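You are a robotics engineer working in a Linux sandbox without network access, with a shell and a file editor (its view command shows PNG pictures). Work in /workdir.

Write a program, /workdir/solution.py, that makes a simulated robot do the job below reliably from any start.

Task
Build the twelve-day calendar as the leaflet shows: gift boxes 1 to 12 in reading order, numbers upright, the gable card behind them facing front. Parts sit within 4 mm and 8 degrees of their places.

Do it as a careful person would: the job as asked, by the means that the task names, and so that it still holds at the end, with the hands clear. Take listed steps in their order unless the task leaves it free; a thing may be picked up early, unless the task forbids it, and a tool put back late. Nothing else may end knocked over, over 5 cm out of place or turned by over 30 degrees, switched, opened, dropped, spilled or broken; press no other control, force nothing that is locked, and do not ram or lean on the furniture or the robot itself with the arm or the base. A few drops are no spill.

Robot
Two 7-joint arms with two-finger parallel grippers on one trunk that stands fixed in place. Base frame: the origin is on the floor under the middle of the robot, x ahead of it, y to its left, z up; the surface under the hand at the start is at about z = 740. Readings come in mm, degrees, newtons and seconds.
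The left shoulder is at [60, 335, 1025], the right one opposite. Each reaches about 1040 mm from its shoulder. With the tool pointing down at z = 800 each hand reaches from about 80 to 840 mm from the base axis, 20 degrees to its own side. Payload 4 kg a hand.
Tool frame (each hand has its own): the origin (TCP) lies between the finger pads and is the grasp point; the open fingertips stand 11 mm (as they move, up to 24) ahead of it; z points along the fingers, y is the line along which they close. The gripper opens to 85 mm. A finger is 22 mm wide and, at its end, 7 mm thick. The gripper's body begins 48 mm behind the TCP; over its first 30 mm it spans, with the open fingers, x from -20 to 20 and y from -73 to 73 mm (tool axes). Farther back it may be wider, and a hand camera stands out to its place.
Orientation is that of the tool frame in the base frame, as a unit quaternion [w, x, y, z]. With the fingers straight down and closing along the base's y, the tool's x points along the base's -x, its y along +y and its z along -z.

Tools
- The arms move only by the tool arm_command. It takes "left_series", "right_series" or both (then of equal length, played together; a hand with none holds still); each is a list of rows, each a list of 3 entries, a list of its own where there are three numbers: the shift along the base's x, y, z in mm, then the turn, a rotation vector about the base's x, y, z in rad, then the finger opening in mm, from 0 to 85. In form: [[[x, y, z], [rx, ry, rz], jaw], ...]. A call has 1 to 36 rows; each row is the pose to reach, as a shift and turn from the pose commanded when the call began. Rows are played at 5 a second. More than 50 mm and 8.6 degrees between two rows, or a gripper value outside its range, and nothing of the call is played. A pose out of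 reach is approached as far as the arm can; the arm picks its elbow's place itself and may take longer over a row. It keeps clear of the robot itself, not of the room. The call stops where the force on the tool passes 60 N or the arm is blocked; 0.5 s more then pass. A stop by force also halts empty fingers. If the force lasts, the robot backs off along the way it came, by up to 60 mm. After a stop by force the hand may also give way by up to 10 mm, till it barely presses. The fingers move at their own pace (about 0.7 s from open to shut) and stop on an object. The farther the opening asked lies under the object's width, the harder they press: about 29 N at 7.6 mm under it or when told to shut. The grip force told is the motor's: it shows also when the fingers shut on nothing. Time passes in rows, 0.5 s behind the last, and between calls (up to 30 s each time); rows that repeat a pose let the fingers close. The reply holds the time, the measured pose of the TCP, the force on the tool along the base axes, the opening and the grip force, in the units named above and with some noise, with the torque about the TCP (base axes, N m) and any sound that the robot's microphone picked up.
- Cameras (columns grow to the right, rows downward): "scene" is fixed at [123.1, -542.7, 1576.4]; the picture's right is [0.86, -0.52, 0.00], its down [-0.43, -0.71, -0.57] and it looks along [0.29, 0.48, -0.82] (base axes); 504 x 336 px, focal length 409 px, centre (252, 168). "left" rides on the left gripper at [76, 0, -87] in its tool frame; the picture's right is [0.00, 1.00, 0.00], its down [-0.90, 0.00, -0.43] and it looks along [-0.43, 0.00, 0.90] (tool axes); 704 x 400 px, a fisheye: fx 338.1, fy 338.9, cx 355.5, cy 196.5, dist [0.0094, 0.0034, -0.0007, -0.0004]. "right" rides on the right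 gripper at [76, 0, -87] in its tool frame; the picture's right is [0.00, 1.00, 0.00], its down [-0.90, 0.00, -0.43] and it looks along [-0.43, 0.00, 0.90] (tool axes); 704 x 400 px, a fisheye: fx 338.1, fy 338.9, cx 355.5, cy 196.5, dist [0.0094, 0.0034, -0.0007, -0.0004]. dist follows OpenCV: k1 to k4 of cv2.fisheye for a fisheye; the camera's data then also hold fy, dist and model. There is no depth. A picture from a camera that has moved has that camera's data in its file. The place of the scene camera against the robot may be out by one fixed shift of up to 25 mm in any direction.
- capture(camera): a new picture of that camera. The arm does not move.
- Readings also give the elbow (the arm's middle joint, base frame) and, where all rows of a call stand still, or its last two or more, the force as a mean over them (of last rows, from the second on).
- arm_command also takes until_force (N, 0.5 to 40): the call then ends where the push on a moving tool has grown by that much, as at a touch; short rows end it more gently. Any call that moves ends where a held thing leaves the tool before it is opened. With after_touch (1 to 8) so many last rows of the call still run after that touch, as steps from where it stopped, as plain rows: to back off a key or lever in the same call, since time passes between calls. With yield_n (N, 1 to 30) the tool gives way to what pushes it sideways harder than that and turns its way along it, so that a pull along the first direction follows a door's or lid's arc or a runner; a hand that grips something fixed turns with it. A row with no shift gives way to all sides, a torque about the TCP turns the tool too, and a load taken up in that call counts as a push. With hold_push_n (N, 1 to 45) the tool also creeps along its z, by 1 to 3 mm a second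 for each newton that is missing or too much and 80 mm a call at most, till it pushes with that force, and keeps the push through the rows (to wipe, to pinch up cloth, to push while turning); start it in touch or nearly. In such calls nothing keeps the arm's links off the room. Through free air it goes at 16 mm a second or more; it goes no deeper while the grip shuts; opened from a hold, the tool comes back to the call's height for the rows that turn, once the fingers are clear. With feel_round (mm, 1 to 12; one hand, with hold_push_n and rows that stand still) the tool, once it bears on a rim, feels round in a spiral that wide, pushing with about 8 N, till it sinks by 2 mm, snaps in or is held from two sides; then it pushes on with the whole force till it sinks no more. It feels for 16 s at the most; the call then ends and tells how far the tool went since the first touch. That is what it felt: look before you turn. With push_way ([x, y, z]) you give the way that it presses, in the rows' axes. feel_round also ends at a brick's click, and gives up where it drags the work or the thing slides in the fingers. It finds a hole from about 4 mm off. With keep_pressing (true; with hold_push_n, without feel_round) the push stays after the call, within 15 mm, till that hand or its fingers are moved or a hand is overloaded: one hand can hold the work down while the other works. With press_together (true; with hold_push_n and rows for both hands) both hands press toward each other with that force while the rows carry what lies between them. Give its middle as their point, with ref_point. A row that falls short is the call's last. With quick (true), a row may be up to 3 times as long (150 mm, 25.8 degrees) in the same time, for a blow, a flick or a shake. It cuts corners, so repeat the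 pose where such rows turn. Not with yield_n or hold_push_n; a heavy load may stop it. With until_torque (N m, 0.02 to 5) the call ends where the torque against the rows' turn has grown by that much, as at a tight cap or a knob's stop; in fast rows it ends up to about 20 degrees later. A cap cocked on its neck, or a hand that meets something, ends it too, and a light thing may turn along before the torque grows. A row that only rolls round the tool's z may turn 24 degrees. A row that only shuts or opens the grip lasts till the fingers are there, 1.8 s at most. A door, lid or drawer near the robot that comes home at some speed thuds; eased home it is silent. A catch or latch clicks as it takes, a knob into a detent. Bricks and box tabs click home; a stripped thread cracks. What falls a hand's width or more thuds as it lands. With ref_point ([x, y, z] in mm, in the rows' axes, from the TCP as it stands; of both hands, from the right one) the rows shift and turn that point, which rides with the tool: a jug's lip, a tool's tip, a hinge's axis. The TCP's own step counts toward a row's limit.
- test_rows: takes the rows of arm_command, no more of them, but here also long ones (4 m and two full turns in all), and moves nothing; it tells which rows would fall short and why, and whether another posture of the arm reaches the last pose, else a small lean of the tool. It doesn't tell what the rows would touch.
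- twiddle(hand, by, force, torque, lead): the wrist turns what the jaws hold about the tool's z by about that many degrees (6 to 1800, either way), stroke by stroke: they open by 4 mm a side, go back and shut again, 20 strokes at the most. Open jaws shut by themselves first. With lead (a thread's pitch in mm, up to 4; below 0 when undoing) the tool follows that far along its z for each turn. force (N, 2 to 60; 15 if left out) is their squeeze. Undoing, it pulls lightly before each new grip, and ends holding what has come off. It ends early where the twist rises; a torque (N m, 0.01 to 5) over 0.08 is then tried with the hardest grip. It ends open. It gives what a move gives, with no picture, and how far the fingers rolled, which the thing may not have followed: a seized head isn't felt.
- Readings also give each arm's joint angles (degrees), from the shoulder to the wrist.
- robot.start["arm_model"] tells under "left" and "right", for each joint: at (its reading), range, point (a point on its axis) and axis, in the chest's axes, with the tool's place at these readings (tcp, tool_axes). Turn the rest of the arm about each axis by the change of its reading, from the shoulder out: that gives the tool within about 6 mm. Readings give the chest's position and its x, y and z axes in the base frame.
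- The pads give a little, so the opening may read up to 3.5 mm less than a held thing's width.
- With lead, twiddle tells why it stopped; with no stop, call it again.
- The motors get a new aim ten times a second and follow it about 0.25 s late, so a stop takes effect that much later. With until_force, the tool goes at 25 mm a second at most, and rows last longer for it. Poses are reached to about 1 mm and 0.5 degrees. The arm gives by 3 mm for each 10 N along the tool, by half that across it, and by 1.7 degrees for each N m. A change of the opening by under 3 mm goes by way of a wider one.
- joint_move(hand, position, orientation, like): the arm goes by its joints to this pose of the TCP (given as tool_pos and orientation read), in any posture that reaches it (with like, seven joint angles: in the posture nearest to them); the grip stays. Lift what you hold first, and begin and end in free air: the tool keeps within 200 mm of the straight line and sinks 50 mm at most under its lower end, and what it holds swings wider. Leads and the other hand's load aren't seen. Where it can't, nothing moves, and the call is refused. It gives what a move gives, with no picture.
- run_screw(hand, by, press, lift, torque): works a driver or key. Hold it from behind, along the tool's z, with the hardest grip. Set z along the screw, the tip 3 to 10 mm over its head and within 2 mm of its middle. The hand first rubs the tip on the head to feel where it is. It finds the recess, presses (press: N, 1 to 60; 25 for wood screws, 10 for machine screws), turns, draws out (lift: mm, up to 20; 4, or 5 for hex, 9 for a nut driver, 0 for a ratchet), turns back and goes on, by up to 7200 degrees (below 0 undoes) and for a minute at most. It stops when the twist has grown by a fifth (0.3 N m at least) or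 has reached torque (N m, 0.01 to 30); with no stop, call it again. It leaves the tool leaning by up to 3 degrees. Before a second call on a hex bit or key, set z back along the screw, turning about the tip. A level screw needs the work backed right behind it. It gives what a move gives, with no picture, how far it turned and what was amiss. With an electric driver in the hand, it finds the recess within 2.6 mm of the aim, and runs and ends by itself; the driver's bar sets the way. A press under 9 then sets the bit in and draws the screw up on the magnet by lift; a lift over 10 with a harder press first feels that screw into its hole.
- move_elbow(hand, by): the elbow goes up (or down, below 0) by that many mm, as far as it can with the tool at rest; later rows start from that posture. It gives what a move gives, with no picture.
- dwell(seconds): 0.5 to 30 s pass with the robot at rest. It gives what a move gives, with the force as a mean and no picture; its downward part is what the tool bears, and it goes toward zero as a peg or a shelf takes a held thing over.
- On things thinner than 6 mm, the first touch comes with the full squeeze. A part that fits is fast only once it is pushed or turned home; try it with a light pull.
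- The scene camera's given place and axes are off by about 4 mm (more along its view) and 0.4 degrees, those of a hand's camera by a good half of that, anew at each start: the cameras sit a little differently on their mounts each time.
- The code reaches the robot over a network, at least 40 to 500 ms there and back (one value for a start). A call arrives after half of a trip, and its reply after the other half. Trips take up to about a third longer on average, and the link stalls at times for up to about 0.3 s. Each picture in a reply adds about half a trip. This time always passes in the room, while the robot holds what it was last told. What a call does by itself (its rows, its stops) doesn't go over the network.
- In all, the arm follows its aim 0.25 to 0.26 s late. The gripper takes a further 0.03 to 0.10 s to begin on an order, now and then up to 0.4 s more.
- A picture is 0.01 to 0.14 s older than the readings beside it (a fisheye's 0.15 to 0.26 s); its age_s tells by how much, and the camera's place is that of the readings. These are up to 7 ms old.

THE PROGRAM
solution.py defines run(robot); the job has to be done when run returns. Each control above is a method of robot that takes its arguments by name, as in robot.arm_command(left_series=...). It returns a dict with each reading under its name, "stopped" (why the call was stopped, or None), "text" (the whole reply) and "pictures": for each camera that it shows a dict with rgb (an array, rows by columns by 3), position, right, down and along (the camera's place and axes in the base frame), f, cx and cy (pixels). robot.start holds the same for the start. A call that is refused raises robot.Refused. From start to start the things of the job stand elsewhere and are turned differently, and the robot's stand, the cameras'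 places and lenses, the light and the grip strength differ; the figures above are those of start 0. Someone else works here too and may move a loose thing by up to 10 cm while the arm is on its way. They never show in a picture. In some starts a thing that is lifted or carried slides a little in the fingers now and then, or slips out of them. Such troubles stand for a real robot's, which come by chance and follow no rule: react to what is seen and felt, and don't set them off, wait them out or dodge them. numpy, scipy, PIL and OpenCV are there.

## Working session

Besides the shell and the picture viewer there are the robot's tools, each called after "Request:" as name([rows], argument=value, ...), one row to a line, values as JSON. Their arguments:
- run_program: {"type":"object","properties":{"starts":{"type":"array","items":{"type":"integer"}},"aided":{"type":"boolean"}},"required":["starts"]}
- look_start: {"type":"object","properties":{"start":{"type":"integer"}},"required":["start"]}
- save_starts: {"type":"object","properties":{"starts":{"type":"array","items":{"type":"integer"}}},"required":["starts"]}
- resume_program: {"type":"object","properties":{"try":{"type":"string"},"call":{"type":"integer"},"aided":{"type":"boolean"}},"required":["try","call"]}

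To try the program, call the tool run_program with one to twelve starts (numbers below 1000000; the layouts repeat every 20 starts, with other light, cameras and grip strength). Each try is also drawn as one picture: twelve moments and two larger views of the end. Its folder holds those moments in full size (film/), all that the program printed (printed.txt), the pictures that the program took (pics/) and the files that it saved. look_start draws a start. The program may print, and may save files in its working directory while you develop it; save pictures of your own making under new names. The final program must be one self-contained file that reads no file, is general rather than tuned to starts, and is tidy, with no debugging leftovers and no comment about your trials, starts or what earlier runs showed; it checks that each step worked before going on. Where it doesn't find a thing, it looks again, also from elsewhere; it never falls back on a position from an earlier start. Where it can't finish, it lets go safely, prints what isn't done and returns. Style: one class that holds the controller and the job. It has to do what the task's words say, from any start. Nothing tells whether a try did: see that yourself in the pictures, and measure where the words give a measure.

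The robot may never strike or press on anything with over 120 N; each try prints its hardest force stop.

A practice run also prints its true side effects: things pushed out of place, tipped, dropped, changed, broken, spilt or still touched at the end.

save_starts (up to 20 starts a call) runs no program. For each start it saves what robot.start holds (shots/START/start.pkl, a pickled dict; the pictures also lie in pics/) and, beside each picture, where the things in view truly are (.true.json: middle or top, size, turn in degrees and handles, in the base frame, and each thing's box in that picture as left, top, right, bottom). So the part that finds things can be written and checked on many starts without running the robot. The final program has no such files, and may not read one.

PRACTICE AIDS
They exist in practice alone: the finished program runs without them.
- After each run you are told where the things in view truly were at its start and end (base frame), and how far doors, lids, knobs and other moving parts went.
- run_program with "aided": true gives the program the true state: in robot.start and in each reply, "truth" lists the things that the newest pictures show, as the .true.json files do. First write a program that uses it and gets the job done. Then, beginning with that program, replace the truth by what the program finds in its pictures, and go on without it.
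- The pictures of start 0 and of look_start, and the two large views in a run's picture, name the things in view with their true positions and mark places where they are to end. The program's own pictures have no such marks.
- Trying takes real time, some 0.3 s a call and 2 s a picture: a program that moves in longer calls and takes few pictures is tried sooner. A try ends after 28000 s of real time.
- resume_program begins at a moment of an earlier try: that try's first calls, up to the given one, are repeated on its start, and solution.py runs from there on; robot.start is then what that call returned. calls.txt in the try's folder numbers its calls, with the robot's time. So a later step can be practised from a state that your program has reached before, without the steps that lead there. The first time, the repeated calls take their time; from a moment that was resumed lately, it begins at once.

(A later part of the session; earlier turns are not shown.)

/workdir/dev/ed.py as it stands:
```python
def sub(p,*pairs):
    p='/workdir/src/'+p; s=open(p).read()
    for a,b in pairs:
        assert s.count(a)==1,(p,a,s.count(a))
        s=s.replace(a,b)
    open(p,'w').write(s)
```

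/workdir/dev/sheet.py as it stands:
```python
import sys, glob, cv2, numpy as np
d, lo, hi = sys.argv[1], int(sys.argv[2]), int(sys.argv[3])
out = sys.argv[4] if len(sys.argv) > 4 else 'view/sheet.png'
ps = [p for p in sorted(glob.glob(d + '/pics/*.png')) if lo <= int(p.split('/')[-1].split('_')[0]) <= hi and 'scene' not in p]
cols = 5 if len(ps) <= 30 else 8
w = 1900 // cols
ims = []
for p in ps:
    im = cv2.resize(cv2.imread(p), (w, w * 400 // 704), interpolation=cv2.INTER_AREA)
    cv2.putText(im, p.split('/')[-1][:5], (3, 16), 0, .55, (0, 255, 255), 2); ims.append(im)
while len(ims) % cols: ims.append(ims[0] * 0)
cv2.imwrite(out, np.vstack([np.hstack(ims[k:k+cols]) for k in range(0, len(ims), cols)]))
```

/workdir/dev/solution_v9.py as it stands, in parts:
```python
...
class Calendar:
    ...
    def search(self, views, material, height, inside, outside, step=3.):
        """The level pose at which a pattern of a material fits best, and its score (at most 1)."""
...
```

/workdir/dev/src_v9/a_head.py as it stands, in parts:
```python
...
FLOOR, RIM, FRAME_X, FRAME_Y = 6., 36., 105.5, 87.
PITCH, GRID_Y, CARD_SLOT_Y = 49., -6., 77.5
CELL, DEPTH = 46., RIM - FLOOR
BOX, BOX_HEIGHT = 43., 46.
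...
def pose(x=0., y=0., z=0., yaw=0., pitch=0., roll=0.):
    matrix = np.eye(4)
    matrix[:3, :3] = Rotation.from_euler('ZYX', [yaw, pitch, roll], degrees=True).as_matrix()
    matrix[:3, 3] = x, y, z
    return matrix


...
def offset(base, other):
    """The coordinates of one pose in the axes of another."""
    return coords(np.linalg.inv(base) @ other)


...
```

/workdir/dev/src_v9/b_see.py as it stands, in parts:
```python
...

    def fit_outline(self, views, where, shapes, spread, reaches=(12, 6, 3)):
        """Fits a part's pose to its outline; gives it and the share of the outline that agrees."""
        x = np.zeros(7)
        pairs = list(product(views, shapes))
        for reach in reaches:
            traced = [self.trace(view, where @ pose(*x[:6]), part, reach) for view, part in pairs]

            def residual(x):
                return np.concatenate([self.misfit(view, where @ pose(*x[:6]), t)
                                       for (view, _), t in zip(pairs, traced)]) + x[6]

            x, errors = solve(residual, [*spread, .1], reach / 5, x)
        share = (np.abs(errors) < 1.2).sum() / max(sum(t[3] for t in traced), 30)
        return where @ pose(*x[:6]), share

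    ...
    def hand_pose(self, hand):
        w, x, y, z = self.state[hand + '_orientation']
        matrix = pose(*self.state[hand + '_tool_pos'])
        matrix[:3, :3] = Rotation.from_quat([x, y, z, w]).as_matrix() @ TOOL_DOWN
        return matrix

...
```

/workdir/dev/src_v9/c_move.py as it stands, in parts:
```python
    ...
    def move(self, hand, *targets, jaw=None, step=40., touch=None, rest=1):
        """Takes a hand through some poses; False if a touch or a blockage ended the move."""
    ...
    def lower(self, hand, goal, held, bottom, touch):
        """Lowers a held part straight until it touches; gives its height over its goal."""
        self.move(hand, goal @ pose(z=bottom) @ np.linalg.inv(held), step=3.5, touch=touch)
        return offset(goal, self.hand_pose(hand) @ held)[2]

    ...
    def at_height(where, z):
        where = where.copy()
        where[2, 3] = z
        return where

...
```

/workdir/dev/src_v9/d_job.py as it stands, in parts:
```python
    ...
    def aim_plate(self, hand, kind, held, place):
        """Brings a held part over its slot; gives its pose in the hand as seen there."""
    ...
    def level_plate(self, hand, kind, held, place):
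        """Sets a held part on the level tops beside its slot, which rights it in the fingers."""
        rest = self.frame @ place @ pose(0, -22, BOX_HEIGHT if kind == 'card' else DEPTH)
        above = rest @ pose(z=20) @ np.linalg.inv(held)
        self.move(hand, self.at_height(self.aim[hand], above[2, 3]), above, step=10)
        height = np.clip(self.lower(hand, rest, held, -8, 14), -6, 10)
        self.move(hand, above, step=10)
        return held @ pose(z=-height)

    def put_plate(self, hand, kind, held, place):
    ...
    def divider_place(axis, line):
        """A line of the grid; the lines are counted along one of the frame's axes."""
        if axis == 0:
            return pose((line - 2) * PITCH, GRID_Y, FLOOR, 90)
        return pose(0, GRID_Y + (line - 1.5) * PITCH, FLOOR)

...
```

Request:
resume_program(try="029_start131", call=62, aided=true)

```text
start 131: the program ran to its end; ended at 154 s after 2 calls; force stops 0; side effects: days long1 is still touched; picture: runs/033_start131/film.png
truly, at the start (base frame, mm): calendar frame middle [487.0, -54.0, 764.0], turned -85.0 degrees; long divider middle [451.0, 204.0, 773.0], turned -89.0 degrees; long divider middle [501.0, 205.0, 773.0], turned -89.0 degrees; short divider middle [301.0, 202.0, 773.0], turned -89.0 degrees; short divider middle [351.0, 203.0, 773.0], turned -89.0 degrees; short divider middle [401.0, 203.0, 773.0], turned -89.0 degrees; gable card middle [551.0, 205.0, 812.0], turned -89.0 degrees; gift box middle [548.0, -305.0, 769.0], turned -94.0 degrees; gift box middle [389.0, -387.0, 769.0], turned -89.0 degrees; gift box middle [305.0, -164.0, 769.0], turned 81.0 degrees; gift box middle [468.0, -306.0, 769.0], turned -90.0 degrees; gift box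 middle [303.0, -253.0, 769.0], turned -85.0 degrees; gift box middle [387.0, -227.0, 769.0], turned -91.0 degrees; gift box middle [568.0, -383.0, 769.0], turned 115.0 degrees; gift box middle [454.0, -370.0, 769.0], turned -111.0 degrees; gift box middle [388.0, -307.0, 769.0], turned -87.0 degrees
truly, at the end (base frame, mm): calendar frame middle [487.0, -57.0, 764.0], turned -84.0 degrees; long divider middle [506.0, -55.0, 767.0], turned -84.0 degrees; long divider middle [459.0, -60.0, 792.0], turned -85.0 degrees; short divider middle [301.0, 202.0, 773.0], turned -89.0 degrees; short divider middle [351.0, 203.0, 773.0], turned -89.0 degrees; short divider middle [401.0, 203.0, 773.0], turned -89.0 degrees; gable card middle [551.0, 205.0, 812.0], turned -89.0 degrees; gift box middle [548.0, -305.0, 769.0], turned -94.0 degrees; gift box middle [390.0, -387.0, 769.0], turned -89.0 degrees; gift box middle [305.0, -164.0, 769.0], turned 81.0 degrees; gift box middle [468.0, -306.0, 769.0], turned -90.0 degrees; gift box middle [303.0, -253.0, 769.0], turned -85.0 degrees; gift box middle [387.0, -227.0, 769.0], turned -91.0 degrees; gift box middle [568.0, -383.0, 769.0], turned 115.0 degrees; gift box middle [454.0, -370.0, 769.0], turned -111.0 degrees; gift box middle [388.0, -307.0, 769.0], turned -87.0 degrees
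{'clock': 152.7, 'left_tool_pos': [464.5, -127.1, 816.3], 'left_orientation': [-0.007, 0.735, -0.678, -0.008], 'left_contact_force': [-0.2, -0.1, 2.4], 'left_torque': [0.49, 0.06, 0.04], 'left_grip_width': 3.0, 'stopped': None}
left {'name': 'calendar frame', 'centre': [487.0, -57.0, 764.0], 'yaw': -84.0, 'tilt': 0}
left {'name': 'long divider', 'centre': [506.0, -55.0, 767.0], 'yaw': -84.0, 'tilt': 0}
left {'name': 'long divider', 'centre': [459.0, -60.0, 792.0], 'yaw': -85.0, 'tilt': 3}
scene {'name': 'calendar frame', 'centre': [487.0, -57.0, 764.0], 'yaw': -84.0, 'tilt': 0}
scene {'name': 'long divider', 'centre': [506.0, -55.0, 767.0], 'yaw': -84.0, 'tilt': 0}
scene {'name': 'long divider', 'centre': [459.0, -60.0, 792.0], 'yaw': -85.0, 'tilt': 3}
```

```bash
cd /workdir; cat > solution.py <<'E'
import numpy as np
def run(robot):
    s = robot.start
    print({k: s[k] for k in ('left_tool_pos','left_orientation','left_contact_force','left_torque','left_grip_width') if k in s}, str(s.get('stopped'))[:20])
    r = robot.capture(camera='left')
    for t in r['truth']:
        if 'frame' in t['name'] or 'long' in t['name']:
            print([t[k] for k in ('name','centre','yaw','tilt')])
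E
```

```text
(no output)
```

Request:
resume_program(try="029_start131", call=69, aided=true)

```text
start 131: the program ran to its end; ended at 169 s after 1 calls; force stops 0; side effects: days long1 is still touched; picture: runs/034_start131/film.png
truly, at the start (base frame, mm): calendar frame middle [487.0, -54.0, 764.0], turned -85.0 degrees; long divider middle [451.0, 204.0, 773.0], turned -89.0 degrees; long divider middle [501.0, 205.0, 773.0], turned -89.0 degrees; short divider middle [301.0, 202.0, 773.0], turned -89.0 degrees; short divider middle [351.0, 203.0, 773.0], turned -89.0 degrees; short divider middle [401.0, 203.0, 773.0], turned -89.0 degrees; gable card middle [551.0, 205.0, 812.0], turned -89.0 degrees; gift box middle [548.0, -305.0, 769.0], turned -94.0 degrees; gift box middle [389.0, -387.0, 769.0], turned -89.0 degrees; gift box middle [305.0, -164.0, 769.0], turned 81.0 degrees; gift box middle [468.0, -306.0, 769.0], turned -90.0 degrees; gift box middle [303.0, -253.0, 769.0], turned -85.0 degrees; gift box middle [387.0, -227.0, 769.0], turned -91.0 degrees; gift box middle [568.0, -383.0, 769.0], turned 115.0 degrees; gift box middle [454.0, -370.0, 769.0], turned -111.0 degrees; gift box middle [388.0, -307.0, 769.0], turned -87.0 degrees
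truly, at the end (base frame, mm): calendar frame middle [486.0, -59.0, 764.0], turned -84.0 degrees; long divider middle [505.0, -56.0, 767.0], turned -84.0 degrees; long divider middle [455.0, -63.0, 797.0], turned -84.0 degrees; short divider middle [301.0, 202.0, 773.0], turned -89.0 degrees; short divider middle [351.0, 203.0, 773.0], turned -89.0 degrees; short divider middle [401.0, 203.0, 773.0], turned -89.0 degrees; gable card middle [551.0, 205.0, 812.0], turned -89.0 degrees; gift box middle [548.0, -305.0, 769.0], turned -94.0 degrees; gift box middle [390.0, -387.0, 769.0], turned -89.0 degrees; gift box middle [305.0, -164.0, 769.0], turned 81.0 degrees; gift box middle [468.0, -306.0, 769.0], turned -90.0 degrees; gift box middle [303.0, -253.0, 769.0], turned -85.0 degrees; gift box middle [387.0, -227.0, 769.0], turned -91.0 degrees; gift box middle [568.0, -383.0, 769.0], turned 115.0 degrees; gift box middle [454.0, -370.0, 769.0], turned -111.0 degrees; gift box middle [388.0, -307.0, 769.0], turned -87.0 degrees
{'left_tool_pos': [462.1, -129.5, 822.4], 'left_orientation': [0.001, 0.743, -0.67, 0.0], 'left_contact_force': [0.5, -1.1, -0.3], 'left_torque': [-0.01, 0.02, 0.02], 'left_grip_width': 2.8} stopped in row 22 (l
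['calendar frame', [486.0, -59.0, 764.0], -84.0, 0]
['long divider', [505.0, -56.0, 767.0], -84.0, 0]
['long divider', [455.0, -63.0, 797.0], -84.0, 1]
```

Request:
resume_program(try="029_start131", call=76, aided=true)

```text
start 131: the program ran to its end; ended at 187 s after 1 calls; force stops 0; side effects: days long1 is still touched; picture: runs/035_start131/film.png
truly, at the start (base frame, mm): calendar frame middle [487.0, -54.0, 764.0], turned -85.0 degrees; long divider middle [451.0, 204.0, 773.0], turned -89.0 degrees; long divider middle [501.0, 205.0, 773.0], turned -89.0 degrees; short divider middle [301.0, 202.0, 773.0], turned -89.0 degrees; short divider middle [351.0, 203.0, 773.0], turned -89.0 degrees; short divider middle [401.0, 203.0, 773.0], turned -89.0 degrees; gable card middle [551.0, 205.0, 812.0], turned -89.0 degrees; gift box middle [548.0, -305.0, 769.0], turned -94.0 degrees; gift box middle [389.0, -387.0, 769.0], turned -89.0 degrees; gift box middle [305.0, -164.0, 769.0], turned 81.0 degrees; gift box middle [468.0, -306.0, 769.0], turned -90.0 degrees; gift box middle [303.0, -253.0, 769.0], turned -85.0 degrees; gift box middle [387.0, -227.0, 769.0], turned -91.0 degrees; gift box middle [568.0, -383.0, 769.0], turned 115.0 degrees; gift box middle [454.0, -370.0, 769.0], turned -111.0 degrees; gift box middle [388.0, -307.0, 769.0], turned -87.0 degrees
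truly, at the end (base frame, mm): calendar frame middle [485.0, -66.0, 764.0], turned -82.0 degrees; long divider middle [504.0, -63.0, 767.0], turned -82.0 degrees; long divider middle [456.0, -63.0, 792.0], turned -84.0 degrees; short divider middle [301.0, 202.0, 773.0], turned -89.0 degrees; short divider middle [351.0, 203.0, 773.0], turned -89.0 degrees; short divider middle [401.0, 203.0, 773.0], turned -89.0 degrees; gable card middle [551.0, 205.0, 812.0], turned -89.0 degrees; gift box middle [548.0, -305.0, 769.0], turned -94.0 degrees; gift box middle [390.0, -387.0, 769.0], turned -89.0 degrees; gift box middle [305.0, -164.0, 769.0], turned 81.0 degrees; gift box middle [468.0, -306.0, 769.0], turned -90.0 degrees; gift box middle [303.0, -253.0, 769.0], turned -85.0 degrees; gift box middle [387.0, -227.0, 769.0], turned -91.0 degrees; gift box middle [568.0, -383.0, 769.0], turned 115.0 degrees; gift box middle [454.0, -370.0, 769.0], turned -111.0 degrees; gift box middle [388.0, -307.0, 769.0], turned -87.0 degrees
{'left_tool_pos': [463.0, -129.3, 816.2], 'left_orientation': [-0.003, 0.744, -0.668, -0.003], 'left_contact_force': [0.2, -0.6, 1.0], 'left_torque': [0.22, 0.03, -0.01], 'left_grip_width': 3.0} None
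['calendar frame', [485.0, -66.0, 764.0], -82.0, 0]
['long divider', [504.0, -63.0, 767.0], -82.0, 0]
['long divider', [456.0, -63.0, 792.0], -84.0, 3]
```

Request:
resume_program(try="029_start131", call=88, aided=true)

```text
start 131: the program ran to its end; ended at 215 s after 1 calls; force stops 0; side effects: days long1 is still touched; picture: runs/036_start131/film.png
truly, at the start (base frame, mm): calendar frame middle [487.0, -54.0, 764.0], turned -85.0 degrees; long divider middle [451.0, 204.0, 773.0], turned -89.0 degrees; long divider middle [501.0, 205.0, 773.0], turned -89.0 degrees; short divider middle [301.0, 202.0, 773.0], turned -89.0 degrees; short divider middle [351.0, 203.0, 773.0], turned -89.0 degrees; short divider middle [401.0, 203.0, 773.0], turned -89.0 degrees; gable card middle [551.0, 205.0, 812.0], turned -89.0 degrees; gift box middle [548.0, -305.0, 769.0], turned -94.0 degrees; gift box middle [389.0, -387.0, 769.0], turned -89.0 degrees; gift box middle [305.0, -164.0, 769.0], turned 81.0 degrees; gift box middle [468.0, -306.0, 769.0], turned -90.0 degrees; gift box middle [303.0, -253.0, 769.0], turned -85.0 degrees; gift box middle [387.0, -227.0, 769.0], turned -91.0 degrees; gift box middle [568.0, -383.0, 769.0], turned 115.0 degrees; gift box middle [454.0, -370.0, 769.0], turned -111.0 degrees; gift box middle [388.0, -307.0, 769.0], turned -87.0 degrees
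truly, at the end (base frame, mm): calendar frame middle [486.0, -71.0, 764.0], turned -79.0 degrees; long divider middle [505.0, -67.0, 767.0], turned -79.0 degrees; long divider middle [457.0, -68.0, 789.0], turned -82.0 degrees; short divider middle [301.0, 202.0, 773.0], turned -89.0 degrees; short divider middle [351.0, 203.0, 773.0], turned -89.0 degrees; short divider middle [401.0, 203.0, 773.0], turned -89.0 degrees; gable card middle [551.0, 205.0, 812.0], turned -89.0 degrees; gift box middle [548.0, -305.0, 769.0], turned -94.0 degrees; gift box middle [390.0, -387.0, 769.0], turned -89.0 degrees; gift box middle [305.0, -164.0, 769.0], turned 81.0 degrees; gift box middle [468.0, -306.0, 769.0], turned -90.0 degrees; gift box middle [303.0, -253.0, 769.0], turned -85.0 degrees; gift box middle [387.0, -227.0, 769.0], turned -91.0 degrees; gift box middle [568.0, -383.0, 769.0], turned 115.0 degrees; gift box middle [454.0, -370.0, 769.0], turned -111.0 degrees; gift box middle [388.0, -307.0, 769.0], turned -87.0 degrees
{'left_tool_pos': [466.4, -134.8, 810.1], 'left_orientation': [-0.003, 0.756, -0.655, -0.002], 'left_contact_force': [0.2, -0.1, 1.0], 'left_torque': [0.23, 0.04, -0.02], 'left_grip_width': 3.0} None
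['calendar frame', [486.0, -71.0, 764.0], -79.0, 0]
['long divider', [505.0, -67.0, 767.0], -79.0, 0]
['long divider', [457.0, -68.0, 789.0], -82.0, 5]
```

```bash
cd /workdir; cp dev/solution_v9.py solution.py; python3 - <<'E'
import glob,re,collections
C=collections.defaultdict(list)
for f in sorted(glob.glob('runs/0[12]*/out.txt')+glob.glob('runs/030*/out.txt')):
    cur=None
    for l in open(f):
        m=re.search(r's set_plate (\d)',l)
        if m: cur=[f.split('/')[1],int(m.group(1)),0,0]; C[cur[1]].append(cur)
        elif 'set_box' in l: cur=None
        elif cur and 'level_plate' in l: cur[2]+=1
        elif cur and 'recover_plate' in l: cur[3]+=1
for s in sorted(C):
    L=[c for c in C[s] if not c[3]]
    print(s,len(L),collections.Counter(c[2] for c in L), [c[0] for c in L if c[2]>1])
E
python3 - <<'E'
# unaided runs: calls per divider from calls.txt
import glob
for d in sorted(glob.glob('/workdir/runs/023_*')+glob.glob('/workdir/runs/029_*')+glob.glob('/workdir/runs/017_*')):
    L=[l.split() for l in open(d+'/calls.txt')]
    caps=[int(l[0]) for l in L if l[-1]=='capture']
    gaps=[b-a for a,b in zip(caps,caps[1:])]
    k=next(i for i,g in enumerate(gaps) if g==8)
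    print(d[-12:], gaps[k:k+18])
E
```

```text
0 56 Counter({0: 56}) []
1 58 Counter({0: 58}) []
2 58 Counter({0: 58}) []
3 61 Counter({0: 61}) []
4 62 Counter({0: 62}) []
5 41 Counter({0: 41}) []
017_start100 [8, 10, 8, 10, 8, 10, 8, 10, 8, 11, 6, 7, 3, 6, 7, 3, 6, 7]
017_start101 [8, 10, 8, 10, 8, 10, 8, 10, 8, 10, 2, 3, 3, 6, 7, 6, 7, 3]
017_start102 [8, 10, 8, 10, 8, 10, 8, 10, 8, 10, 3, 6, 7, 3, 2, 6, 7, 3]
017_start103 [8, 10, 8, 10, 8, 10, 8, 10, 8, 11, 6, 7, 3, 6, 7, 3, 6, 7]
017_start104 [8, 10, 8, 10, 8, 10, 8, 10, 8, 11, 6, 7, 3, 6, 7, 3, 6, 7]
017_start105 [8, 10, 8, 10, 8, 10, 8, 10, 8, 11, 6, 7, 3, 6, 7, 3, 7, 3]
017_start106 [8, 10, 8, 10, 8, 10, 8, 10, 8, 11, 6, 7, 3, 6, 7, 3, 6, 7]
017_start107 [8, 10, 8, 10, 8, 10, 8, 10, 8, 11, 6, 7, 3, 6, 7, 3, 6, 7]
017_start108 [8, 10, 8, 10, 8, 10, 8, 10, 8, 10, 3, 6, 7, 3, 6, 7, 3, 6]
017_start109 [8, 10, 8, 10, 8, 10, 8, 10, 8, 11, 3, 6, 7, 3, 3, 6, 7, 3]
017_start110 [8, 10, 8, 10, 8, 10, 8, 10, 10, 2, 2, 2, 2, 2, 2, 2, 2, 2]
017_start111 [8, 10, 8, 10, 8, 10, 8, 10, 8, 11, 6, 7, 3, 6, 7, 3, 6, 7]
023_start112 [8, 10, 8, 10, 8, 10, 8, 10, 8, 12, 6, 7, 3, 6, 7, 3, 6, 7]
023_start113 [8, 10, 8, 10, 8, 10, 8, 10, 8, 12, 6, 7, 3, 6, 7, 3, 6, 7]
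023_start114 [8, 10, 8, 10, 8, 10, 8, 10, 8, 12, 6, 7, 3, 6, 7, 3, 6, 7]
023_start115 [8, 10, 8, 10, 8, 10, 8, 10, 8, 12, 6, 7, 3, 3, 6, 7, 5, 6]
023_start116 [8, 10, 8, 10, 8, 10, 8, 10, 8, 10, 2, 5, 2, 2, 2, 4, 2, 2]
023_start117 [8, 10, 8, 10, 8, 10, 8, 10, 8, 10, 6, 7, 3, 3, 2, 6, 7, 3]
023_start118 [8, 10, 8, 10, 8, 10, 8, 10, 8, 12, 6, 7, 3, 6, 7, 3, 6, 7]
023_start119 [8, 10, 8, 10, 8, 10, 8, 10, 8, 12, 6, 7, 3, 6, 7, 3, 6, 7]
023_start120 [8, 10, 8, 10, 8, 10, 8, 10, 8, 12, 6, 7, 3, 6, 7, 3, 6, 7]
023_start121 [8, 10, 8, 10, 8, 10, 8, 10, 8, 10, 2, 5, 2, 2, 2, 4, 2, 2]
023_start122 [8, 10, 8, 10, 10, 2, 2, 2, 2, 4, 2, 2, 2, 20, 12, 8, 10, 8]
023_start123 [8, 10, 8, 10, 8, 10, 8, 10, 8, 12, 6, 7, 3, 3, 6, 7, 3, 6]
029_start124 [8, 10, 8, 10, 8, 11, 8, 10, 8, 12, 6, 7, 3, 6, 7, 3, 6, 7]
029_start125 [8, 10, 8, 10, 8, 10, 8, 10, 8, 12, 6, 7, 3, 6, 7, 3, 6, 7]
029_start126 [8, 10, 8, 10, 8, 10, 8, 10, 8, 12, 6, 7, 3, 6, 7, 3, 11, 4]
029_start127 [8, 10, 8, 10, 8, 10, 8, 10, 8, 12, 6, 7, 3, 6, 7, 3, 6, 7]
029_start128 [8, 10, 8, 10, 8, 10, 8, 10, 8, 12, 6, 7, 3, 6, 7, 3, 6, 7]
029_start129 [8, 10, 8, 10, 8, 10, 8, 10, 8, 12, 6, 7, 3, 3, 6, 7, 3, 6]
029_start130 [8, 10, 8, 10, 8, 10, 8, 10, 8, 12, 6, 7, 3, 3, 6, 7, 3, 6]
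029_start131 [8, 10, 8, 7, 7, 7, 7, 3, 2, 13, 8, 10, 8, 10, 8, 10, 8, 12]
029_start132 [8, 10, 8, 10, 8, 10, 8, 10, 8, 12, 6, 7, 3, 6, 7, 3, 6, 7]
029_start133 [8, 10, 8, 10, 8, 10, 8, 10, 8, 12, 6, 7, 3, 6, 7, 3, 6, 7]
029_start134 [8, 10, 8, 10, 8, 10, 8, 10, 8, 12, 6, 7, 3, 6, 7, 3, 6, 7]
029_start135 [8, 10, 8, 10, 8, 10, 8, 10, 8, 12, 6, 7, 3, 3, 6, 7, 5, 6]
```

```bash
cd /workdir; cat dev/x_plates.py; cat dev/ex.sh dev/mkexp.py; cat dev/base.py | head -40; ls runs | cut -c1-3 | uniq -c | tr '\n' ' '
```

```text
_DROP = ['s0', 's1', 's2', 's3', 's4', 's5']
def _build(self):
    try:
        self.survey()
        for a in ((3, 1, 2), (4, 1, 1), (2, 0, 1), (1, 0, 2), (0, 0, 3)): self.set_divider(*a)
        print('dividers done')
    except (RuntimeError, self.robot.Refused) as e: self.note('Error', e); print('Error', e)
    self.put_down(); self.use(None)
Calendar.build = _build
grep -v 's held\|s frame\|above\|T hover\| up \[' $1/out.txt | sed 's/^#[0-9]* [0-9]*s *//; s/ divider in hand/ h/; s/frame err.*//; s/\.00//' | cut -c1-150
# usage: mkexp.py run picture expfile  -> solution.py that restores the state logged at that picture and runs exp(c)
import sys,pickle,glob,numpy as np
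run,n,f=sys.argv[1:4]
e=pickle.load(open(f'/workdir/runs/{run}/log.pkl','rb'))[n]
st={k:e[k] for k in e if k in('mount','white','frame','rack','boxes','walls','seated','racked','work_area')}
np.set_printoptions(precision=8,threshold=100000)
src=''.join(open(x).read() for x in sorted(glob.glob('/workdir/src/*.py')))
src+='\nfrom numpy import array,float32\nSTATE='+repr(st)+'\n'+open(f).read()
src+='''
def run(robot):
    c=Calendar(robot); c.__dict__.update(STATE); c.active=%r
    for h in HANDS:
        w=robot.start[h+'_grip_width']; c.jaw[h]=0. if w<5 else 30. if 38<w<45 and robot.start[h+'_grip_force']>5 else float(min(w,85))
    exp(c)
'''%e['hand']
open('/workdir/solution.py','w').write(src+open('/workdir/dev/harness.py').read())
import numpy as np, cv2, pickle
from scipy.spatial.transform import Rotation as Rot
DOWN = np.diag([-1.0, 1.0, -1.0])
def rz(d): return Rot.from_euler('z', d, degrees=True).as_matrix()
def ry(d): return Rot.from_euler('y', d, degrees=True).as_matrix()
class B:
    def __init__(s, robot):
        s.r = robot; s.last = robot.start; s.jaw = {'left': 85., 'right': 85.}; s.log = {}
    def pose(s, h):
        q = s.last[h + '_orientation']
        return np.array(s.last[h + '_tool_pos'], float), Rot.from_quat([q[1], q[2], q[3], q[0]]).as_matrix()
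    def ang(s, R):
        a = Rot.from_matrix(R @ DOWN).as_euler('ZYX', degrees=True); a[0] %= 360; return a
    def move(s, h, p, yaw, tilt=0, jaw=None, step=45., **kw):
        if jaw is not None: s.jaw[h] = jaw
        while True:
            p0, R0 = s.pose(h); a0 = s.ang(R0); da = np.array([yaw, tilt, 0]) - a0
            d = np.array(p, float) - p0
            n = int(max(1, np.ceil(np.linalg.norm(d) / step), np.ceil(np.linalg.norm(da) / 8)))
            m = min(n, 20)
            rows = [[(d * k / n).tolist(), Rot.from_matrix(Rot.from_euler('ZYX', a0 + da * k / n, degrees=True).as_matrix() @ DOWN @ R0.T).as_rotvec().tolist(), float(s.jaw[h])] for k in range(1, m + 1)]
            if m == n: rows += [rows[-1]] * 2
            s.last = s.r.arm_command(**{h + '_series': rows}, **kw)
            if m == n or s.last['stopped']: break
        if s.last['stopped']: print('stopped', s.last['stopped'])
        return s.last
    def snap(s, h, name):
        rep = s.r.capture(camera=h)
        pic = dict(rep['pictures'][h]); rgb = pic.pop('rgb')
        s.log[name] = dict(pic=pic, hand=h, truth=rep.get('truth'), last={k: v for k, v in s.last.items() if k != 'pictures'})
        cv2.imwrite(name + '.png', rgb[:, :, ::-1])
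        pickle.dump(s.log, open('log.pkl', 'wb'))
SH = {'left': np.array([60, 335, 1025.]), 'right': np.array([60, -335, 1025.])}
      1 002       1 003       1 004       2 005       1 006       1 009       4 010       8 011       1 012      12 013      12 014      12 015      10 016      12 017       1 018       2 019       3 020       6 021       4 022      12 023       4 024       1 025       8 026       6 027       1 028      12 029       1 030       1 031       1 032       1 033       1 034       1 035       1 036 
```

```bash
cd /workdir; python3 dev/sheet.py runs/029_start126 160 290 view/s126.png; python3 - <<'E'
for s in (126,127):
    L=[l.split() for l in open(f'/workdir/runs/029_start{s}/calls.txt')]
    caps=[int(l[0]) for l in L if l[-1]=='capture']
    print(s,[b-a for a,b in zip(caps,caps[1:])])
E
```

```text
126 [2, 4, 2, 3, 2, 4, 2, 3, 2, 2, 8, 10, 8, 10, 8, 10, 8, 10, 8, 12, 6, 7, 3, 6, 7, 3, 11, 4, 2, 6, 7, 3, 6, 7, 3, 6, 7, 3, 6, 7, 3, 6, 7, 3, 6, 7, 3, 6, 6, 7, 3, 6, 7, 3, 6, 7, 3, 6, 7, 5, 8, 9]
127 [2, 4, 2, 3, 2, 4, 2, 3, 2, 2, 8, 10, 8, 10, 8, 10, 8, 10, 8, 12, 6, 7, 3, 6, 7, 3, 6, 7, 3, 3, 6, 7, 3, 6, 7, 3, 6, 7, 3, 9, 2, 2, 6, 7, 3, 6, 7, 3, 3, 6, 7, 3, 6, 7, 3, 6, 7, 3, 6, 7, 3, 5, 8, 9, 2, 2]
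```

View /workdir/view/s126.png

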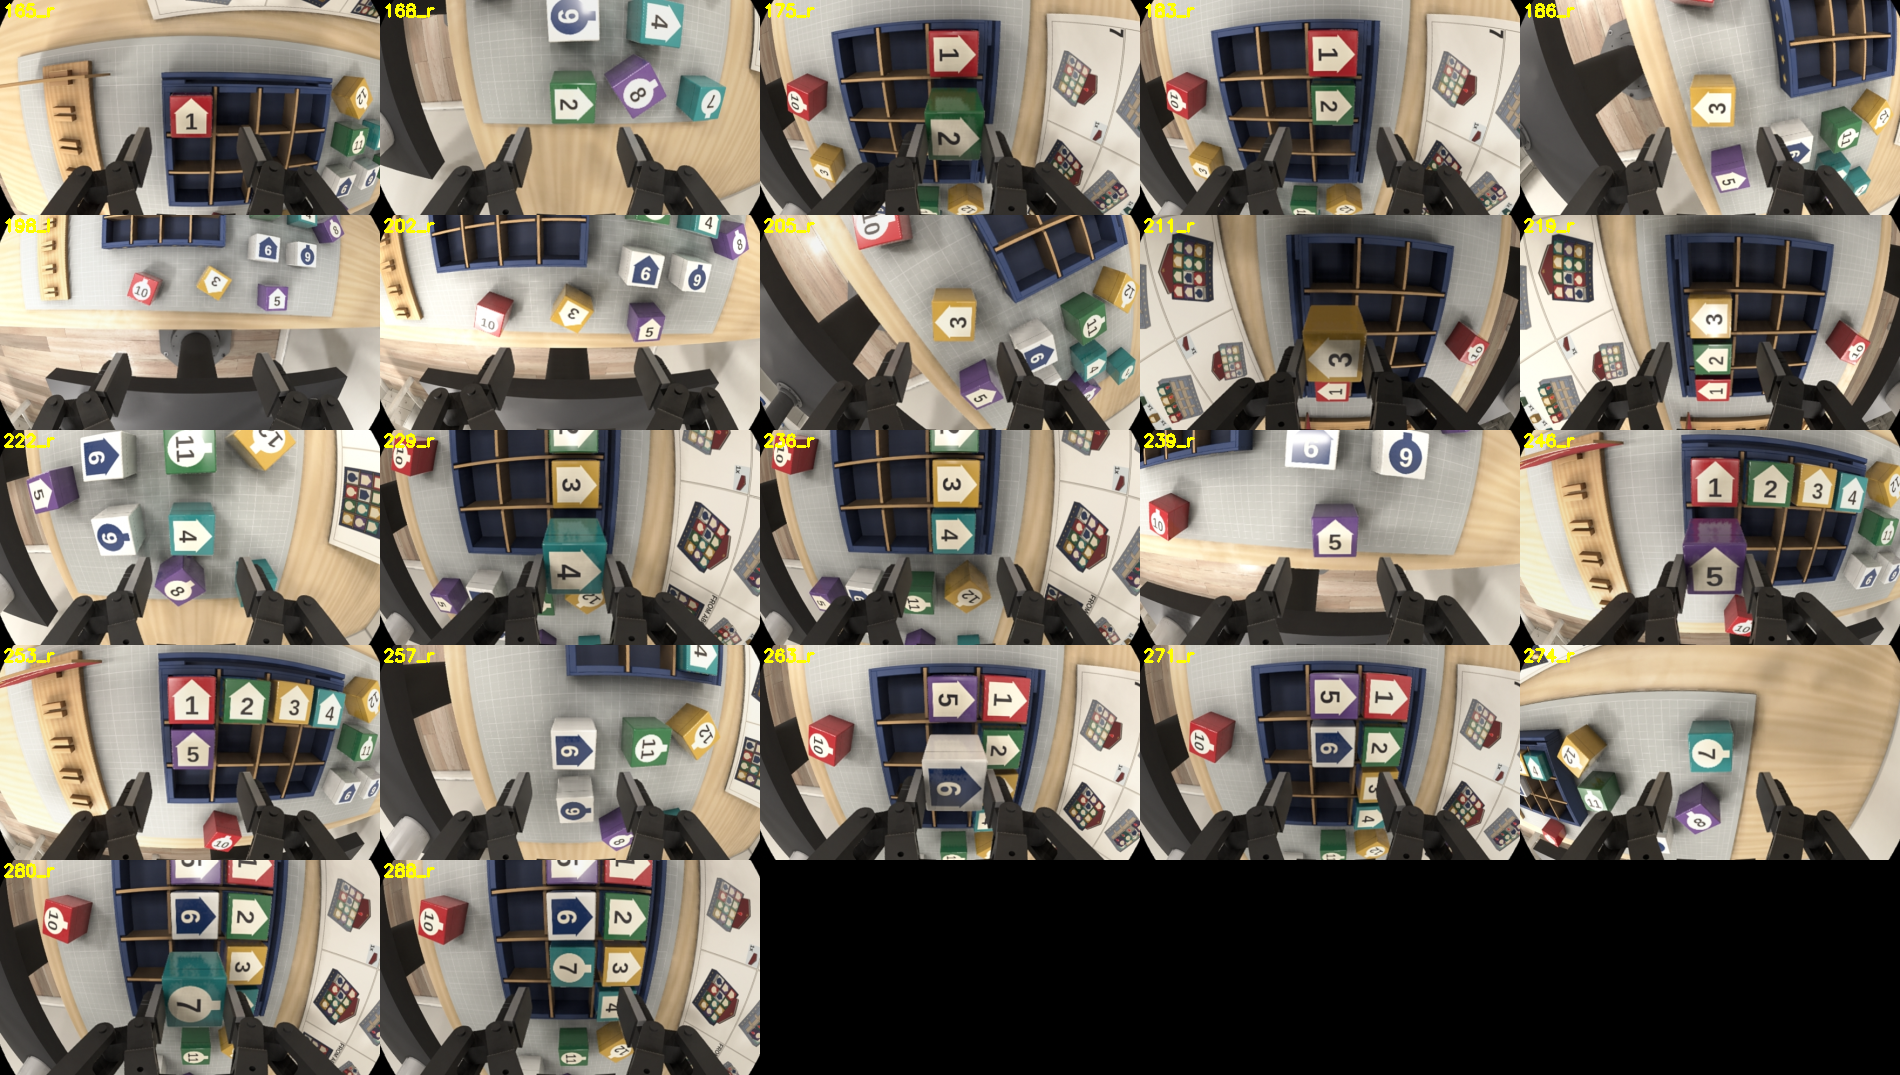

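```bash
cd /workdir; cat > dev/x_ins.py <<'E'
STRAT = 'XXX'
def path_for(name):
    zs = np.arange(DEPTH + 6, DEPTH - 8, -.5)
    if name == 'spiral2':
        return [pose(2 * np.cos(k * np.pi / 3), 2 * np.sin(k * np.pi / 3), z) for k, z in enumerate(zs)]
    if name == 'spiral3':
        return [pose(3 * np.cos(k * np.pi / 3), 3 * np.sin(k * np.pi / 3), z) for k, z in enumerate(zs)]
    if name == 'zig':
        return [pose(0, 2.8 * np.sin(k * np.pi / 3), z) for k, z in enumerate(zs)]
    if name == 'zigyaw':
        zs = np.arange(DEPTH + 2, DEPTH - 8, -.3)
        return [pose(0, 2.5 * np.sin(k * np.pi / 3), z, 1. * np.cos(k * np.pi / 3)) for k, z in enumerate(zs)]
    if name == 'slowzig':
        zs = np.arange(DEPTH + 2, DEPTH - 8, -.3)
        return [pose(0, 3 * np.sin(k * np.pi / 4), z) for k, z in enumerate(zs)]
    if name == 'ellyaw':
        zs = np.arange(DEPTH + 2, DEPTH - 8, -.3)
        return [pose(1.5 * np.sin(k * np.pi / 7), 2.5 * np.sin(k * np.pi / 3), z, 1. * np.cos(k * np.pi / 3)) for k, z in enumerate(zs)]
def exp(c):
    hand, kind = 'left', 'long'
    place = c.divider_place(1, 1)
    tool = c.hand_pose(hand)
    held = pose(68, 0, -43.)
    if abs(offset(c.frame, tool)[3]) > 90: place = place @ pose(yaw=180)
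    c.load = SimpleNamespace(hand=hand, home=tool, held=held, width=3, corners=PLATE[kind].corners)
    rng = np.random.default_rng(5)
    res = []
    for i in range(16):
        e = rng.uniform(-1, 1, 3) * (2.5, 2.2, .7)
        held = c.aim_plate(hand, kind, held, place)
        if held is None: break
        f0 = c.frame
        goal = c.frame @ place
        bad = goal @ pose(-68) @ pose(e[0], e[1], 0, e[2]) @ pose(68)
        path = path_for(STRAT) + [pose(z=DEPTH - 8)]
        c.move(hand, *(bad @ p @ np.linalg.inv(held) for p in path), step=8, touch=8, rest=3)
        height = offset(goal, c.hand_pose(hand) @ held)[2]
        tq = np.dot(c.state[hand + '_torque'], goal[:3, 1])
        ok = height < DEPTH - 5.5 and abs(tq) <= .16
        res.append(ok)
        print(np.round(e, 1), 'h %.1f tq %.2f' % (height, tq), 'ok' if ok else 'FAIL', end=' | ')
        if ok: c.move(hand, pose(z=25) @ c.aim[hand], step=8)
        else: held = c.level_plate(hand, kind, held, place)
    print('\n', STRAT, sum(res), len(res))
E
cat > dev/ins.sh <<'E'
cd /workdir; sed "s/XXX/$1/" dev/x_ins.py > /tmp/x.py; python3 dev/mkexp.py 030_start131 p054 /tmp/x.py; python3 -m py_compile solution.py
E
bash dev/ins.sh spiral2
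```

```text
(no output)
```

Request:
resume_program(try="030_start131", call=54, aided=true)

```text
start 131: the program ran to its end; ended at 357 s after 87 calls; force stops 0; side effects: days long1 is still touched; picture: runs/037_start131/film.png
truly, at the start (base frame, mm): calendar frame middle [487.0, -54.0, 764.0], turned -85.0 degrees; long divider middle [451.0, 204.0, 773.0], turned -89.0 degrees; long divider middle [501.0, 205.0, 773.0], turned -89.0 degrees; short divider middle [301.0, 202.0, 773.0], turned -89.0 degrees; short divider middle [351.0, 203.0, 773.0], turned -89.0 degrees; short divider middle [401.0, 203.0, 773.0], turned -89.0 degrees; gable card middle [551.0, 205.0, 812.0], turned -89.0 degrees; gift box middle [548.0, -305.0, 769.0], turned -94.0 degrees; gift box middle [389.0, -387.0, 769.0], turned -89.0 degrees; gift box middle [305.0, -164.0, 769.0], turned 81.0 degrees; gift box middle [468.0, -306.0, 769.0], turned -90.0 degrees; gift box middle [303.0, -253.0, 769.0], turned -85.0 degrees; gift box middle [387.0, -227.0, 769.0], turned -91.0 degrees; gift box middle [568.0, -383.0, 769.0], turned 115.0 degrees; gift box middle [454.0, -370.0, 769.0], turned -111.0 degrees; gift box middle [388.0, -307.0, 769.0], turned -87.0 degrees
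truly, at the end (base frame, mm): calendar frame middle [489.0, -80.0, 764.0], turned -78.0 degrees; long divider middle [507.0, -76.0, 767.0], turned -78.0 degrees; long divider middle [480.0, -76.0, 798.0], turned -78.0 degrees; short divider middle [300.0, 202.0, 773.0], turned -89.0 degrees; short divider middle [350.0, 203.0, 773.0], turned -89.0 degrees; short divider middle [400.0, 203.0, 773.0], turned -89.0 degrees; gable card middle [550.0, 205.0, 812.0], turned -89.0 degrees; gift box middle [548.0, -305.0, 769.0], turned -94.0 degrees; gift box middle [390.0, -387.0, 769.0], turned -89.0 degrees; gift box middle [305.0, -164.0, 769.0], turned 81.0 degrees; gift box middle [468.0, -306.0, 769.0], turned -90.0 degrees; gift box middle [303.0, -253.0, 769.0], turned -85.0 degrees; gift box middle [387.0, -227.0, 769.0], turned -91.0 degrees; gift box middle [569.0, -383.0, 769.0], turned 115.0 degrees; gift box middle [454.0, -370.0, 769.0], turned -111.0 degrees; gift box middle [388.0, -307.0, 769.0], turned -87.0 degrees
[1.5 1.4 0. ] h 20.9 tq 0.02 ok | [-1.1 -2.  -0.2] h 22.4 tq 0.04 ok | [-0.5 -2.  -0.6] h 22.6 tq -0.45 FAIL | [ 2.5  0.7 -0.4] h 22.0 tq 0.02 ok | [-0.3  2.1  0.6] h 22.9 tq 0.01 ok | [ 1.7 -0.5 -0. ] h 21.8 tq -0.01 ok | [ 0.9 -1.9  0.1] h 23.3 tq -0.09 ok | [-1.1  1.7 -0.6] h 22.0 tq -0.04 ok | [ 0.9  1.6 -0.4] h 22.1 tq -0.02 ok | [ 2.   1.6 -0.7] h 23.1 tq -0.44 FAIL | [ 1.  -2.2  0. ] h 23.1 tq -0.38 FAIL | [-0.3 -1.3 -0.2] h 22.3 tq -0.29 FAIL | [ 1.5 -0.8 -0.5] h 23.7 tq -0.44 FAIL | [ 1.  -0.2  0.4] h 28.5 tq -0.09 FAIL | [-1.3 -0.8  0.4] h 29.6 tq -0.04 FAIL | [ 0.   0.  -0.4] h 30.0 tq 0.04 FAIL | 
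 spiral2 8 16
```

```bash
cd /workdir; grep -v '!!' runs/037_start131/out.txt | sed 's/^#\([0-9]*\) [0-9]*s */\1 /; s/long divider in hand/h/; s/ 0.0 0.0 0.0\]/]/; s/fit_outline //; s/level_plate.*/level/' | cut -c1-150
```

```text
2 T held h [67.3 -0.2 -28.2] in frame [-1.6 -30.0 71.0] yaw 0.00 tilt 0 frame err [-2.3 -0.3 -0.1]
2 aim_plate [1.7 0.8 0.0 -0.0 0.0 -0.0] 0.70
2 track_frame [1.1 0.3 0.0 0.2 0.0 0.0] 0.77
6 T held h [67.4 -0.3 -27.3] in frame [-0.5 -29.1 71.0] yaw 0.00 tilt 0 frame err [-3.2 0.2 0.1]
6 aim_plate [-0.2 -0.0 -0.0 0.1 0.0 0.0] 0.70
6 track_frame [1.9 -0.5 0.0 0.3 0.0 0.0] 0.79
10 T held h [67.5 -0.2 -27.7] in frame [-0.7 -31.1 71.0] yaw 0.00 tilt 0 frame err [-2.4 -1.2 0.4]
10 aim_plate [0.1 0.1 0.0] 0.70
10 track_frame [1.1 1.1 0.0 0.1 0.0 0.0] 0.82
11 level
13 lower level
17 T held h [68.2 -0.2 -25.3] in frame [0.8 -30.3 70.0] yaw -1.00 tilt 2 frame err [-2.4 -1.0 -0.5]
17 aim_plate [0.2 0.0 0.0 0.0 0.0 -0.0] 0.70
17 track_frame [1.3 0.8 0.0 1.1 0.0 0.0] 0.79
21 T held h [68.2 0.3 -24.9] in frame [1.9 -29.4 73.0] yaw 0.00 tilt 2 frame err [0.0 0.8 0.5]
21 aim_plate [0.2 0.1 0.0 0.0 0.0 -0.0] 0.70
21 track_frame [-1.5 -0.4 0.0 -0.1 0.0 0.0] 0.74
25 T held h [68.2 0.5 -25.1] in frame [-1.0 -29.1 72.0] yaw 1.00 tilt 2 frame err [-3.4 1.6 0.4]
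25 aim_plate [-0.1 0.3 0.0] 0.70
25 track_frame [2.3 -1.4 0.0 0.2 0.0 0.0] 0.74
29 T held h [68.3 0.4 -24.9] in frame [1.3 -30.4 73.0] yaw -1.00 tilt 2 frame err [-0.3 -0.9 -0.4]
29 aim_plate [-0.1 -0.3 0.0 0.1 0.0 -0.0] 0.70
29 track_frame [-1.0 0.8 0.0 0.1 0.0 0.0] 0.75
33 T held h [68.0 -0.2 -24.8] in frame [-0.4 -31.3 73.0] yaw -1.00 tilt 2 frame err [-1.4 -1.1 -1.3]
33 aim_plate [0.0 0.4 -0.0 -0.0 0.0 -0.0] 0.70
33 track_frame [0.3 1.1 0.0 1.0 0.0 0.0] 0.86
37 T held h [68.2 -0.2 -24.5] in frame [-2.3 -26.9 72.0] yaw 0.00 tilt 2 frame err [-3.9 1.4 0.6]
37 aim_plate [-0.0 -0.6 0.0 0.1 0.0 0.0] 0.70
37 track_frame [2.2 -1.1 0.0 -0.4 0.0 0.0] 0.70
41 T held h [67.8 0.1 -25.0] in frame [-0.4 -28.2 74.0] yaw 0.00 tilt 2 frame err [-1.5 1.3 0.2]
41 aim_plate [-0.1 0.6 0.0 -0.1 0.0 0.0] 0.70
41 track_frame [0.6 -1.2 0.0 -0.4 0.0 0.0] 0.82
42 level
44 lower level
48 T held h [67.4 -0.2 -24.3] in frame [-2.9 -27.9 68.0] yaw -1.00 tilt 2 frame err [-6.7 1.9 -1.2]
48 aim_plate [-1.8 0.1 -0.0] 0.70
48 track_frame [5.7 -1.8 0.0 1.2 0.0 0.0] 0.70
49 level
51 lower level
55 T held h [68.2 -0.4 -23.3] in frame [-3.7 -29.8 63.0] yaw -1.00 tilt 5 frame err [-5.0 0.7 -1.0]
55 aim_plate [-2.1 -0.3 -0.0 0.0 0.0 -0.0] 0.73
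55 track_frame [3.9 -0.2 0.0 0.9 0.0 0.0] 0.73
56 level
58 lower level
62 T held h [68.5 -0.1 -18.5] in frame [-3.7 -26.8 60.0] yaw -2.00 tilt 7 frame err [-5.0 1.1 -1.1]
62 aim_plate [-0.8 0.2 0.0 -0.0 0.0 0.0] 0.70
62 track_frame [3.5 -0.6 0.0 0.8 0.0 0.0] 0.69
63 level
65 lower level
69 T held h [68.3 -0.2 -16.3] in frame [-4.4 -30.7 54.0] yaw 0.00 tilt 8 frame err [-2.5 0.6 -0.3]
69 aim_plate [-0.8 -0.1 0.0 0.0 0.0 -0.0] 0.60
69 track_frame [0.8 0.3 0.0 0.2 0.0 0.0] 0.68
70 level
72 lower level
76 T held h [67.3 -0.4 -15.8] in frame [-6.5 -28.3 59.0] yaw -1.00 tilt 9 frame err [-3.0 -0.8 -1.1]
76 aim_plate [-1.2 -0.1 0.0] 0.60
76 track_frame [1.2 1.1 0.0 1.1 0.0 0.0] 0.71
77 level
79 lower level
83 T held h [68.2 -0.5 -15.9] in frame [-11.5 -30.3 56.0] yaw -1.00 tilt 9 frame err [-3.7 0.7 -1.0]
83 aim_plate [-0.1 0.2 0.0 -0.0 0.0 0.0] 0.60
83 track_frame [2.4 -0.2 0.0 1.1 0.0 0.0] 0.79
84 level
86 lower level
real time 531 s
```

```bash
cd /workdir/dev; python3 - <<'E'
from ed import sub
sub('d_job.py',('''        """Sets a held part on the level tops beside its slot, which rights it in the fingers."""
        rest = self.frame @ place @ pose(0, -22, BOX_HEIGHT if kind == 'card' else DEPTH)
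        above = rest @ pose(z=20) @ np.linalg.inv(held)
        self.move(hand, self.at_height(self.aim[hand], above[2, 3]), above, step=10)
        height = np.clip(self.lower(hand, rest, held, -8, 14), -6, 10)
        self.move(hand, above, step=10)
        return held @ pose(z=-height)
''','''        """Presses a held part on level tops near its slot, which rights it in the fingers."""
        bed = pose(y=FRONT_WALL_Y - place[1, 3]) @ place if kind == 'long' else place @ pose(y=-22)
        self.move(hand, pose(z=25) @ self.aim[hand], step=10, rest=0)
        seen = self.aim_plate(hand, kind, held, bed)
        if seen is None:
            return held
        rest = self.frame @ bed @ pose(z=BOX_HEIGHT if kind == 'card' else DEPTH)
        height = np.clip(self.lower(hand, rest, seen, -12, 14 + abs(seen[0, 3]) / 8), -8, 10)
        self.move(hand, pose(z=20) @ self.aim[hand], step=10, rest=0)
        return seen @ pose(z=-height)
'''))
sub('a_head.py',("PITCH, GRID_Y, CARD_SLOT_Y = 49., -6., 77.5","PITCH, GRID_Y, CARD_SLOT_Y, FRONT_WALL_Y = 49., -6., 77.5, -82.5"))
E
cd ..; sed -i 's/e = rng.uniform(-1, 1, 3) \* (2.5, 2.2, .7)/e = rng.uniform(-1, 1, 3) * (2.5, 2.2, .9)/; s/range(16)/range(14)/' dev/x_ins.py; bash dev/ins.sh spiral2
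cat > dev/il.sh <<'E'
grep -v '!!' $1/out.txt | grep 'T held\|level' | sed 's/^#\([0-9]*\) [0-9]*s */\1 /; s/long divider in hand/h/; s/ 0.0 0.0 0.0\]/]/; s/fit_outline //; s/ level_plate long.*/level/; s/level_plate left.*/level/; s/lower level_plate/lower/; s/T held //' | cut -c1-130
E
```

```text
(no output)
```

Request:
resume_program(try="030_start131", call=54, aided=true)

```text
start 131: the program ran to its end; ended at 327 s after 80 calls; force stops 0; side effects: days long1 is still touched; picture: runs/038_start131/film.png
truly, at the start (base frame, mm): calendar frame middle [487.0, -54.0, 764.0], turned -85.0 degrees; long divider middle [451.0, 204.0, 773.0], turned -89.0 degrees; long divider middle [501.0, 205.0, 773.0], turned -89.0 degrees; short divider middle [301.0, 202.0, 773.0], turned -89.0 degrees; short divider middle [351.0, 203.0, 773.0], turned -89.0 degrees; short divider middle [401.0, 203.0, 773.0], turned -89.0 degrees; gable card middle [551.0, 205.0, 812.0], turned -89.0 degrees; gift box middle [548.0, -305.0, 769.0], turned -94.0 degrees; gift box middle [389.0, -387.0, 769.0], turned -89.0 degrees; gift box middle [305.0, -164.0, 769.0], turned 81.0 degrees; gift box middle [468.0, -306.0, 769.0], turned -90.0 degrees; gift box middle [303.0, -253.0, 769.0], turned -85.0 degrees; gift box middle [387.0, -227.0, 769.0], turned -91.0 degrees; gift box middle [568.0, -383.0, 769.0], turned 115.0 degrees; gift box middle [454.0, -370.0, 769.0], turned -111.0 degrees; gift box middle [388.0, -307.0, 769.0], turned -87.0 degrees
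truly, at the end (base frame, mm): calendar frame middle [486.0, -71.0, 764.0], turned -79.0 degrees; long divider middle [505.0, -67.0, 767.0], turned -79.0 degrees; long divider middle [457.0, -76.0, 815.0], turned -79.0 degrees; short divider middle [300.0, 202.0, 773.0], turned -89.0 degrees; short divider middle [350.0, 203.0, 773.0], turned -89.0 degrees; short divider middle [400.0, 203.0, 773.0], turned -89.0 degrees; gable card middle [550.0, 205.0, 812.0], turned -89.0 degrees; gift box middle [548.0, -305.0, 769.0], turned -94.0 degrees; gift box middle [390.0, -387.0, 769.0], turned -89.0 degrees; gift box middle [305.0, -164.0, 769.0], turned 81.0 degrees; gift box middle [468.0, -306.0, 769.0], turned -90.0 degrees; gift box middle [303.0, -253.0, 769.0], turned -85.0 degrees; gift box middle [387.0, -227.0, 769.0], turned -91.0 degrees; gift box middle [569.0, -384.0, 769.0], turned 115.0 degrees; gift box middle [454.0, -370.0, 769.0], turned -111.0 degrees; gift box middle [388.0, -307.0, 769.0], turned -87.0 degrees
[1.5 1.4 0. ] h 20.8 tq 0.03 ok | [-1.1 -2.  -0.2] h 21.8 tq 0.03 ok | [-0.5 -2.  -0.8] h 23.1 tq -0.45 FAIL | [ 2.5  0.7 -0.5] h 23.1 tq 0.03 ok | [-0.3  2.1  0.7] h 22.7 tq -0.01 ok | [ 1.7 -0.5 -0. ] h 22.1 tq -0.01 ok | [ 0.9 -1.9  0.1] h 21.9 tq -0.04 ok | [-1.1  1.7 -0.8] h 23.0 tq -0.28 FAIL | [ 0.9  1.6 -0.5] h 20.5 tq 0.02 ok | [ 2.   1.6 -0.9] h 22.0 tq -0.04 ok | [ 1.  -2.2  0. ] h 31.0 tq 0.01 FAIL | [-0.3 -1.3 -0.3] h 23.0 tq -0.30 FAIL | [ 1.5 -0.8 -0.6] h 23.6 tq 0.05 ok | [ 1.  -0.2  0.5] h 21.7 tq 0.01 ok | 
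 spiral2 10 14
```

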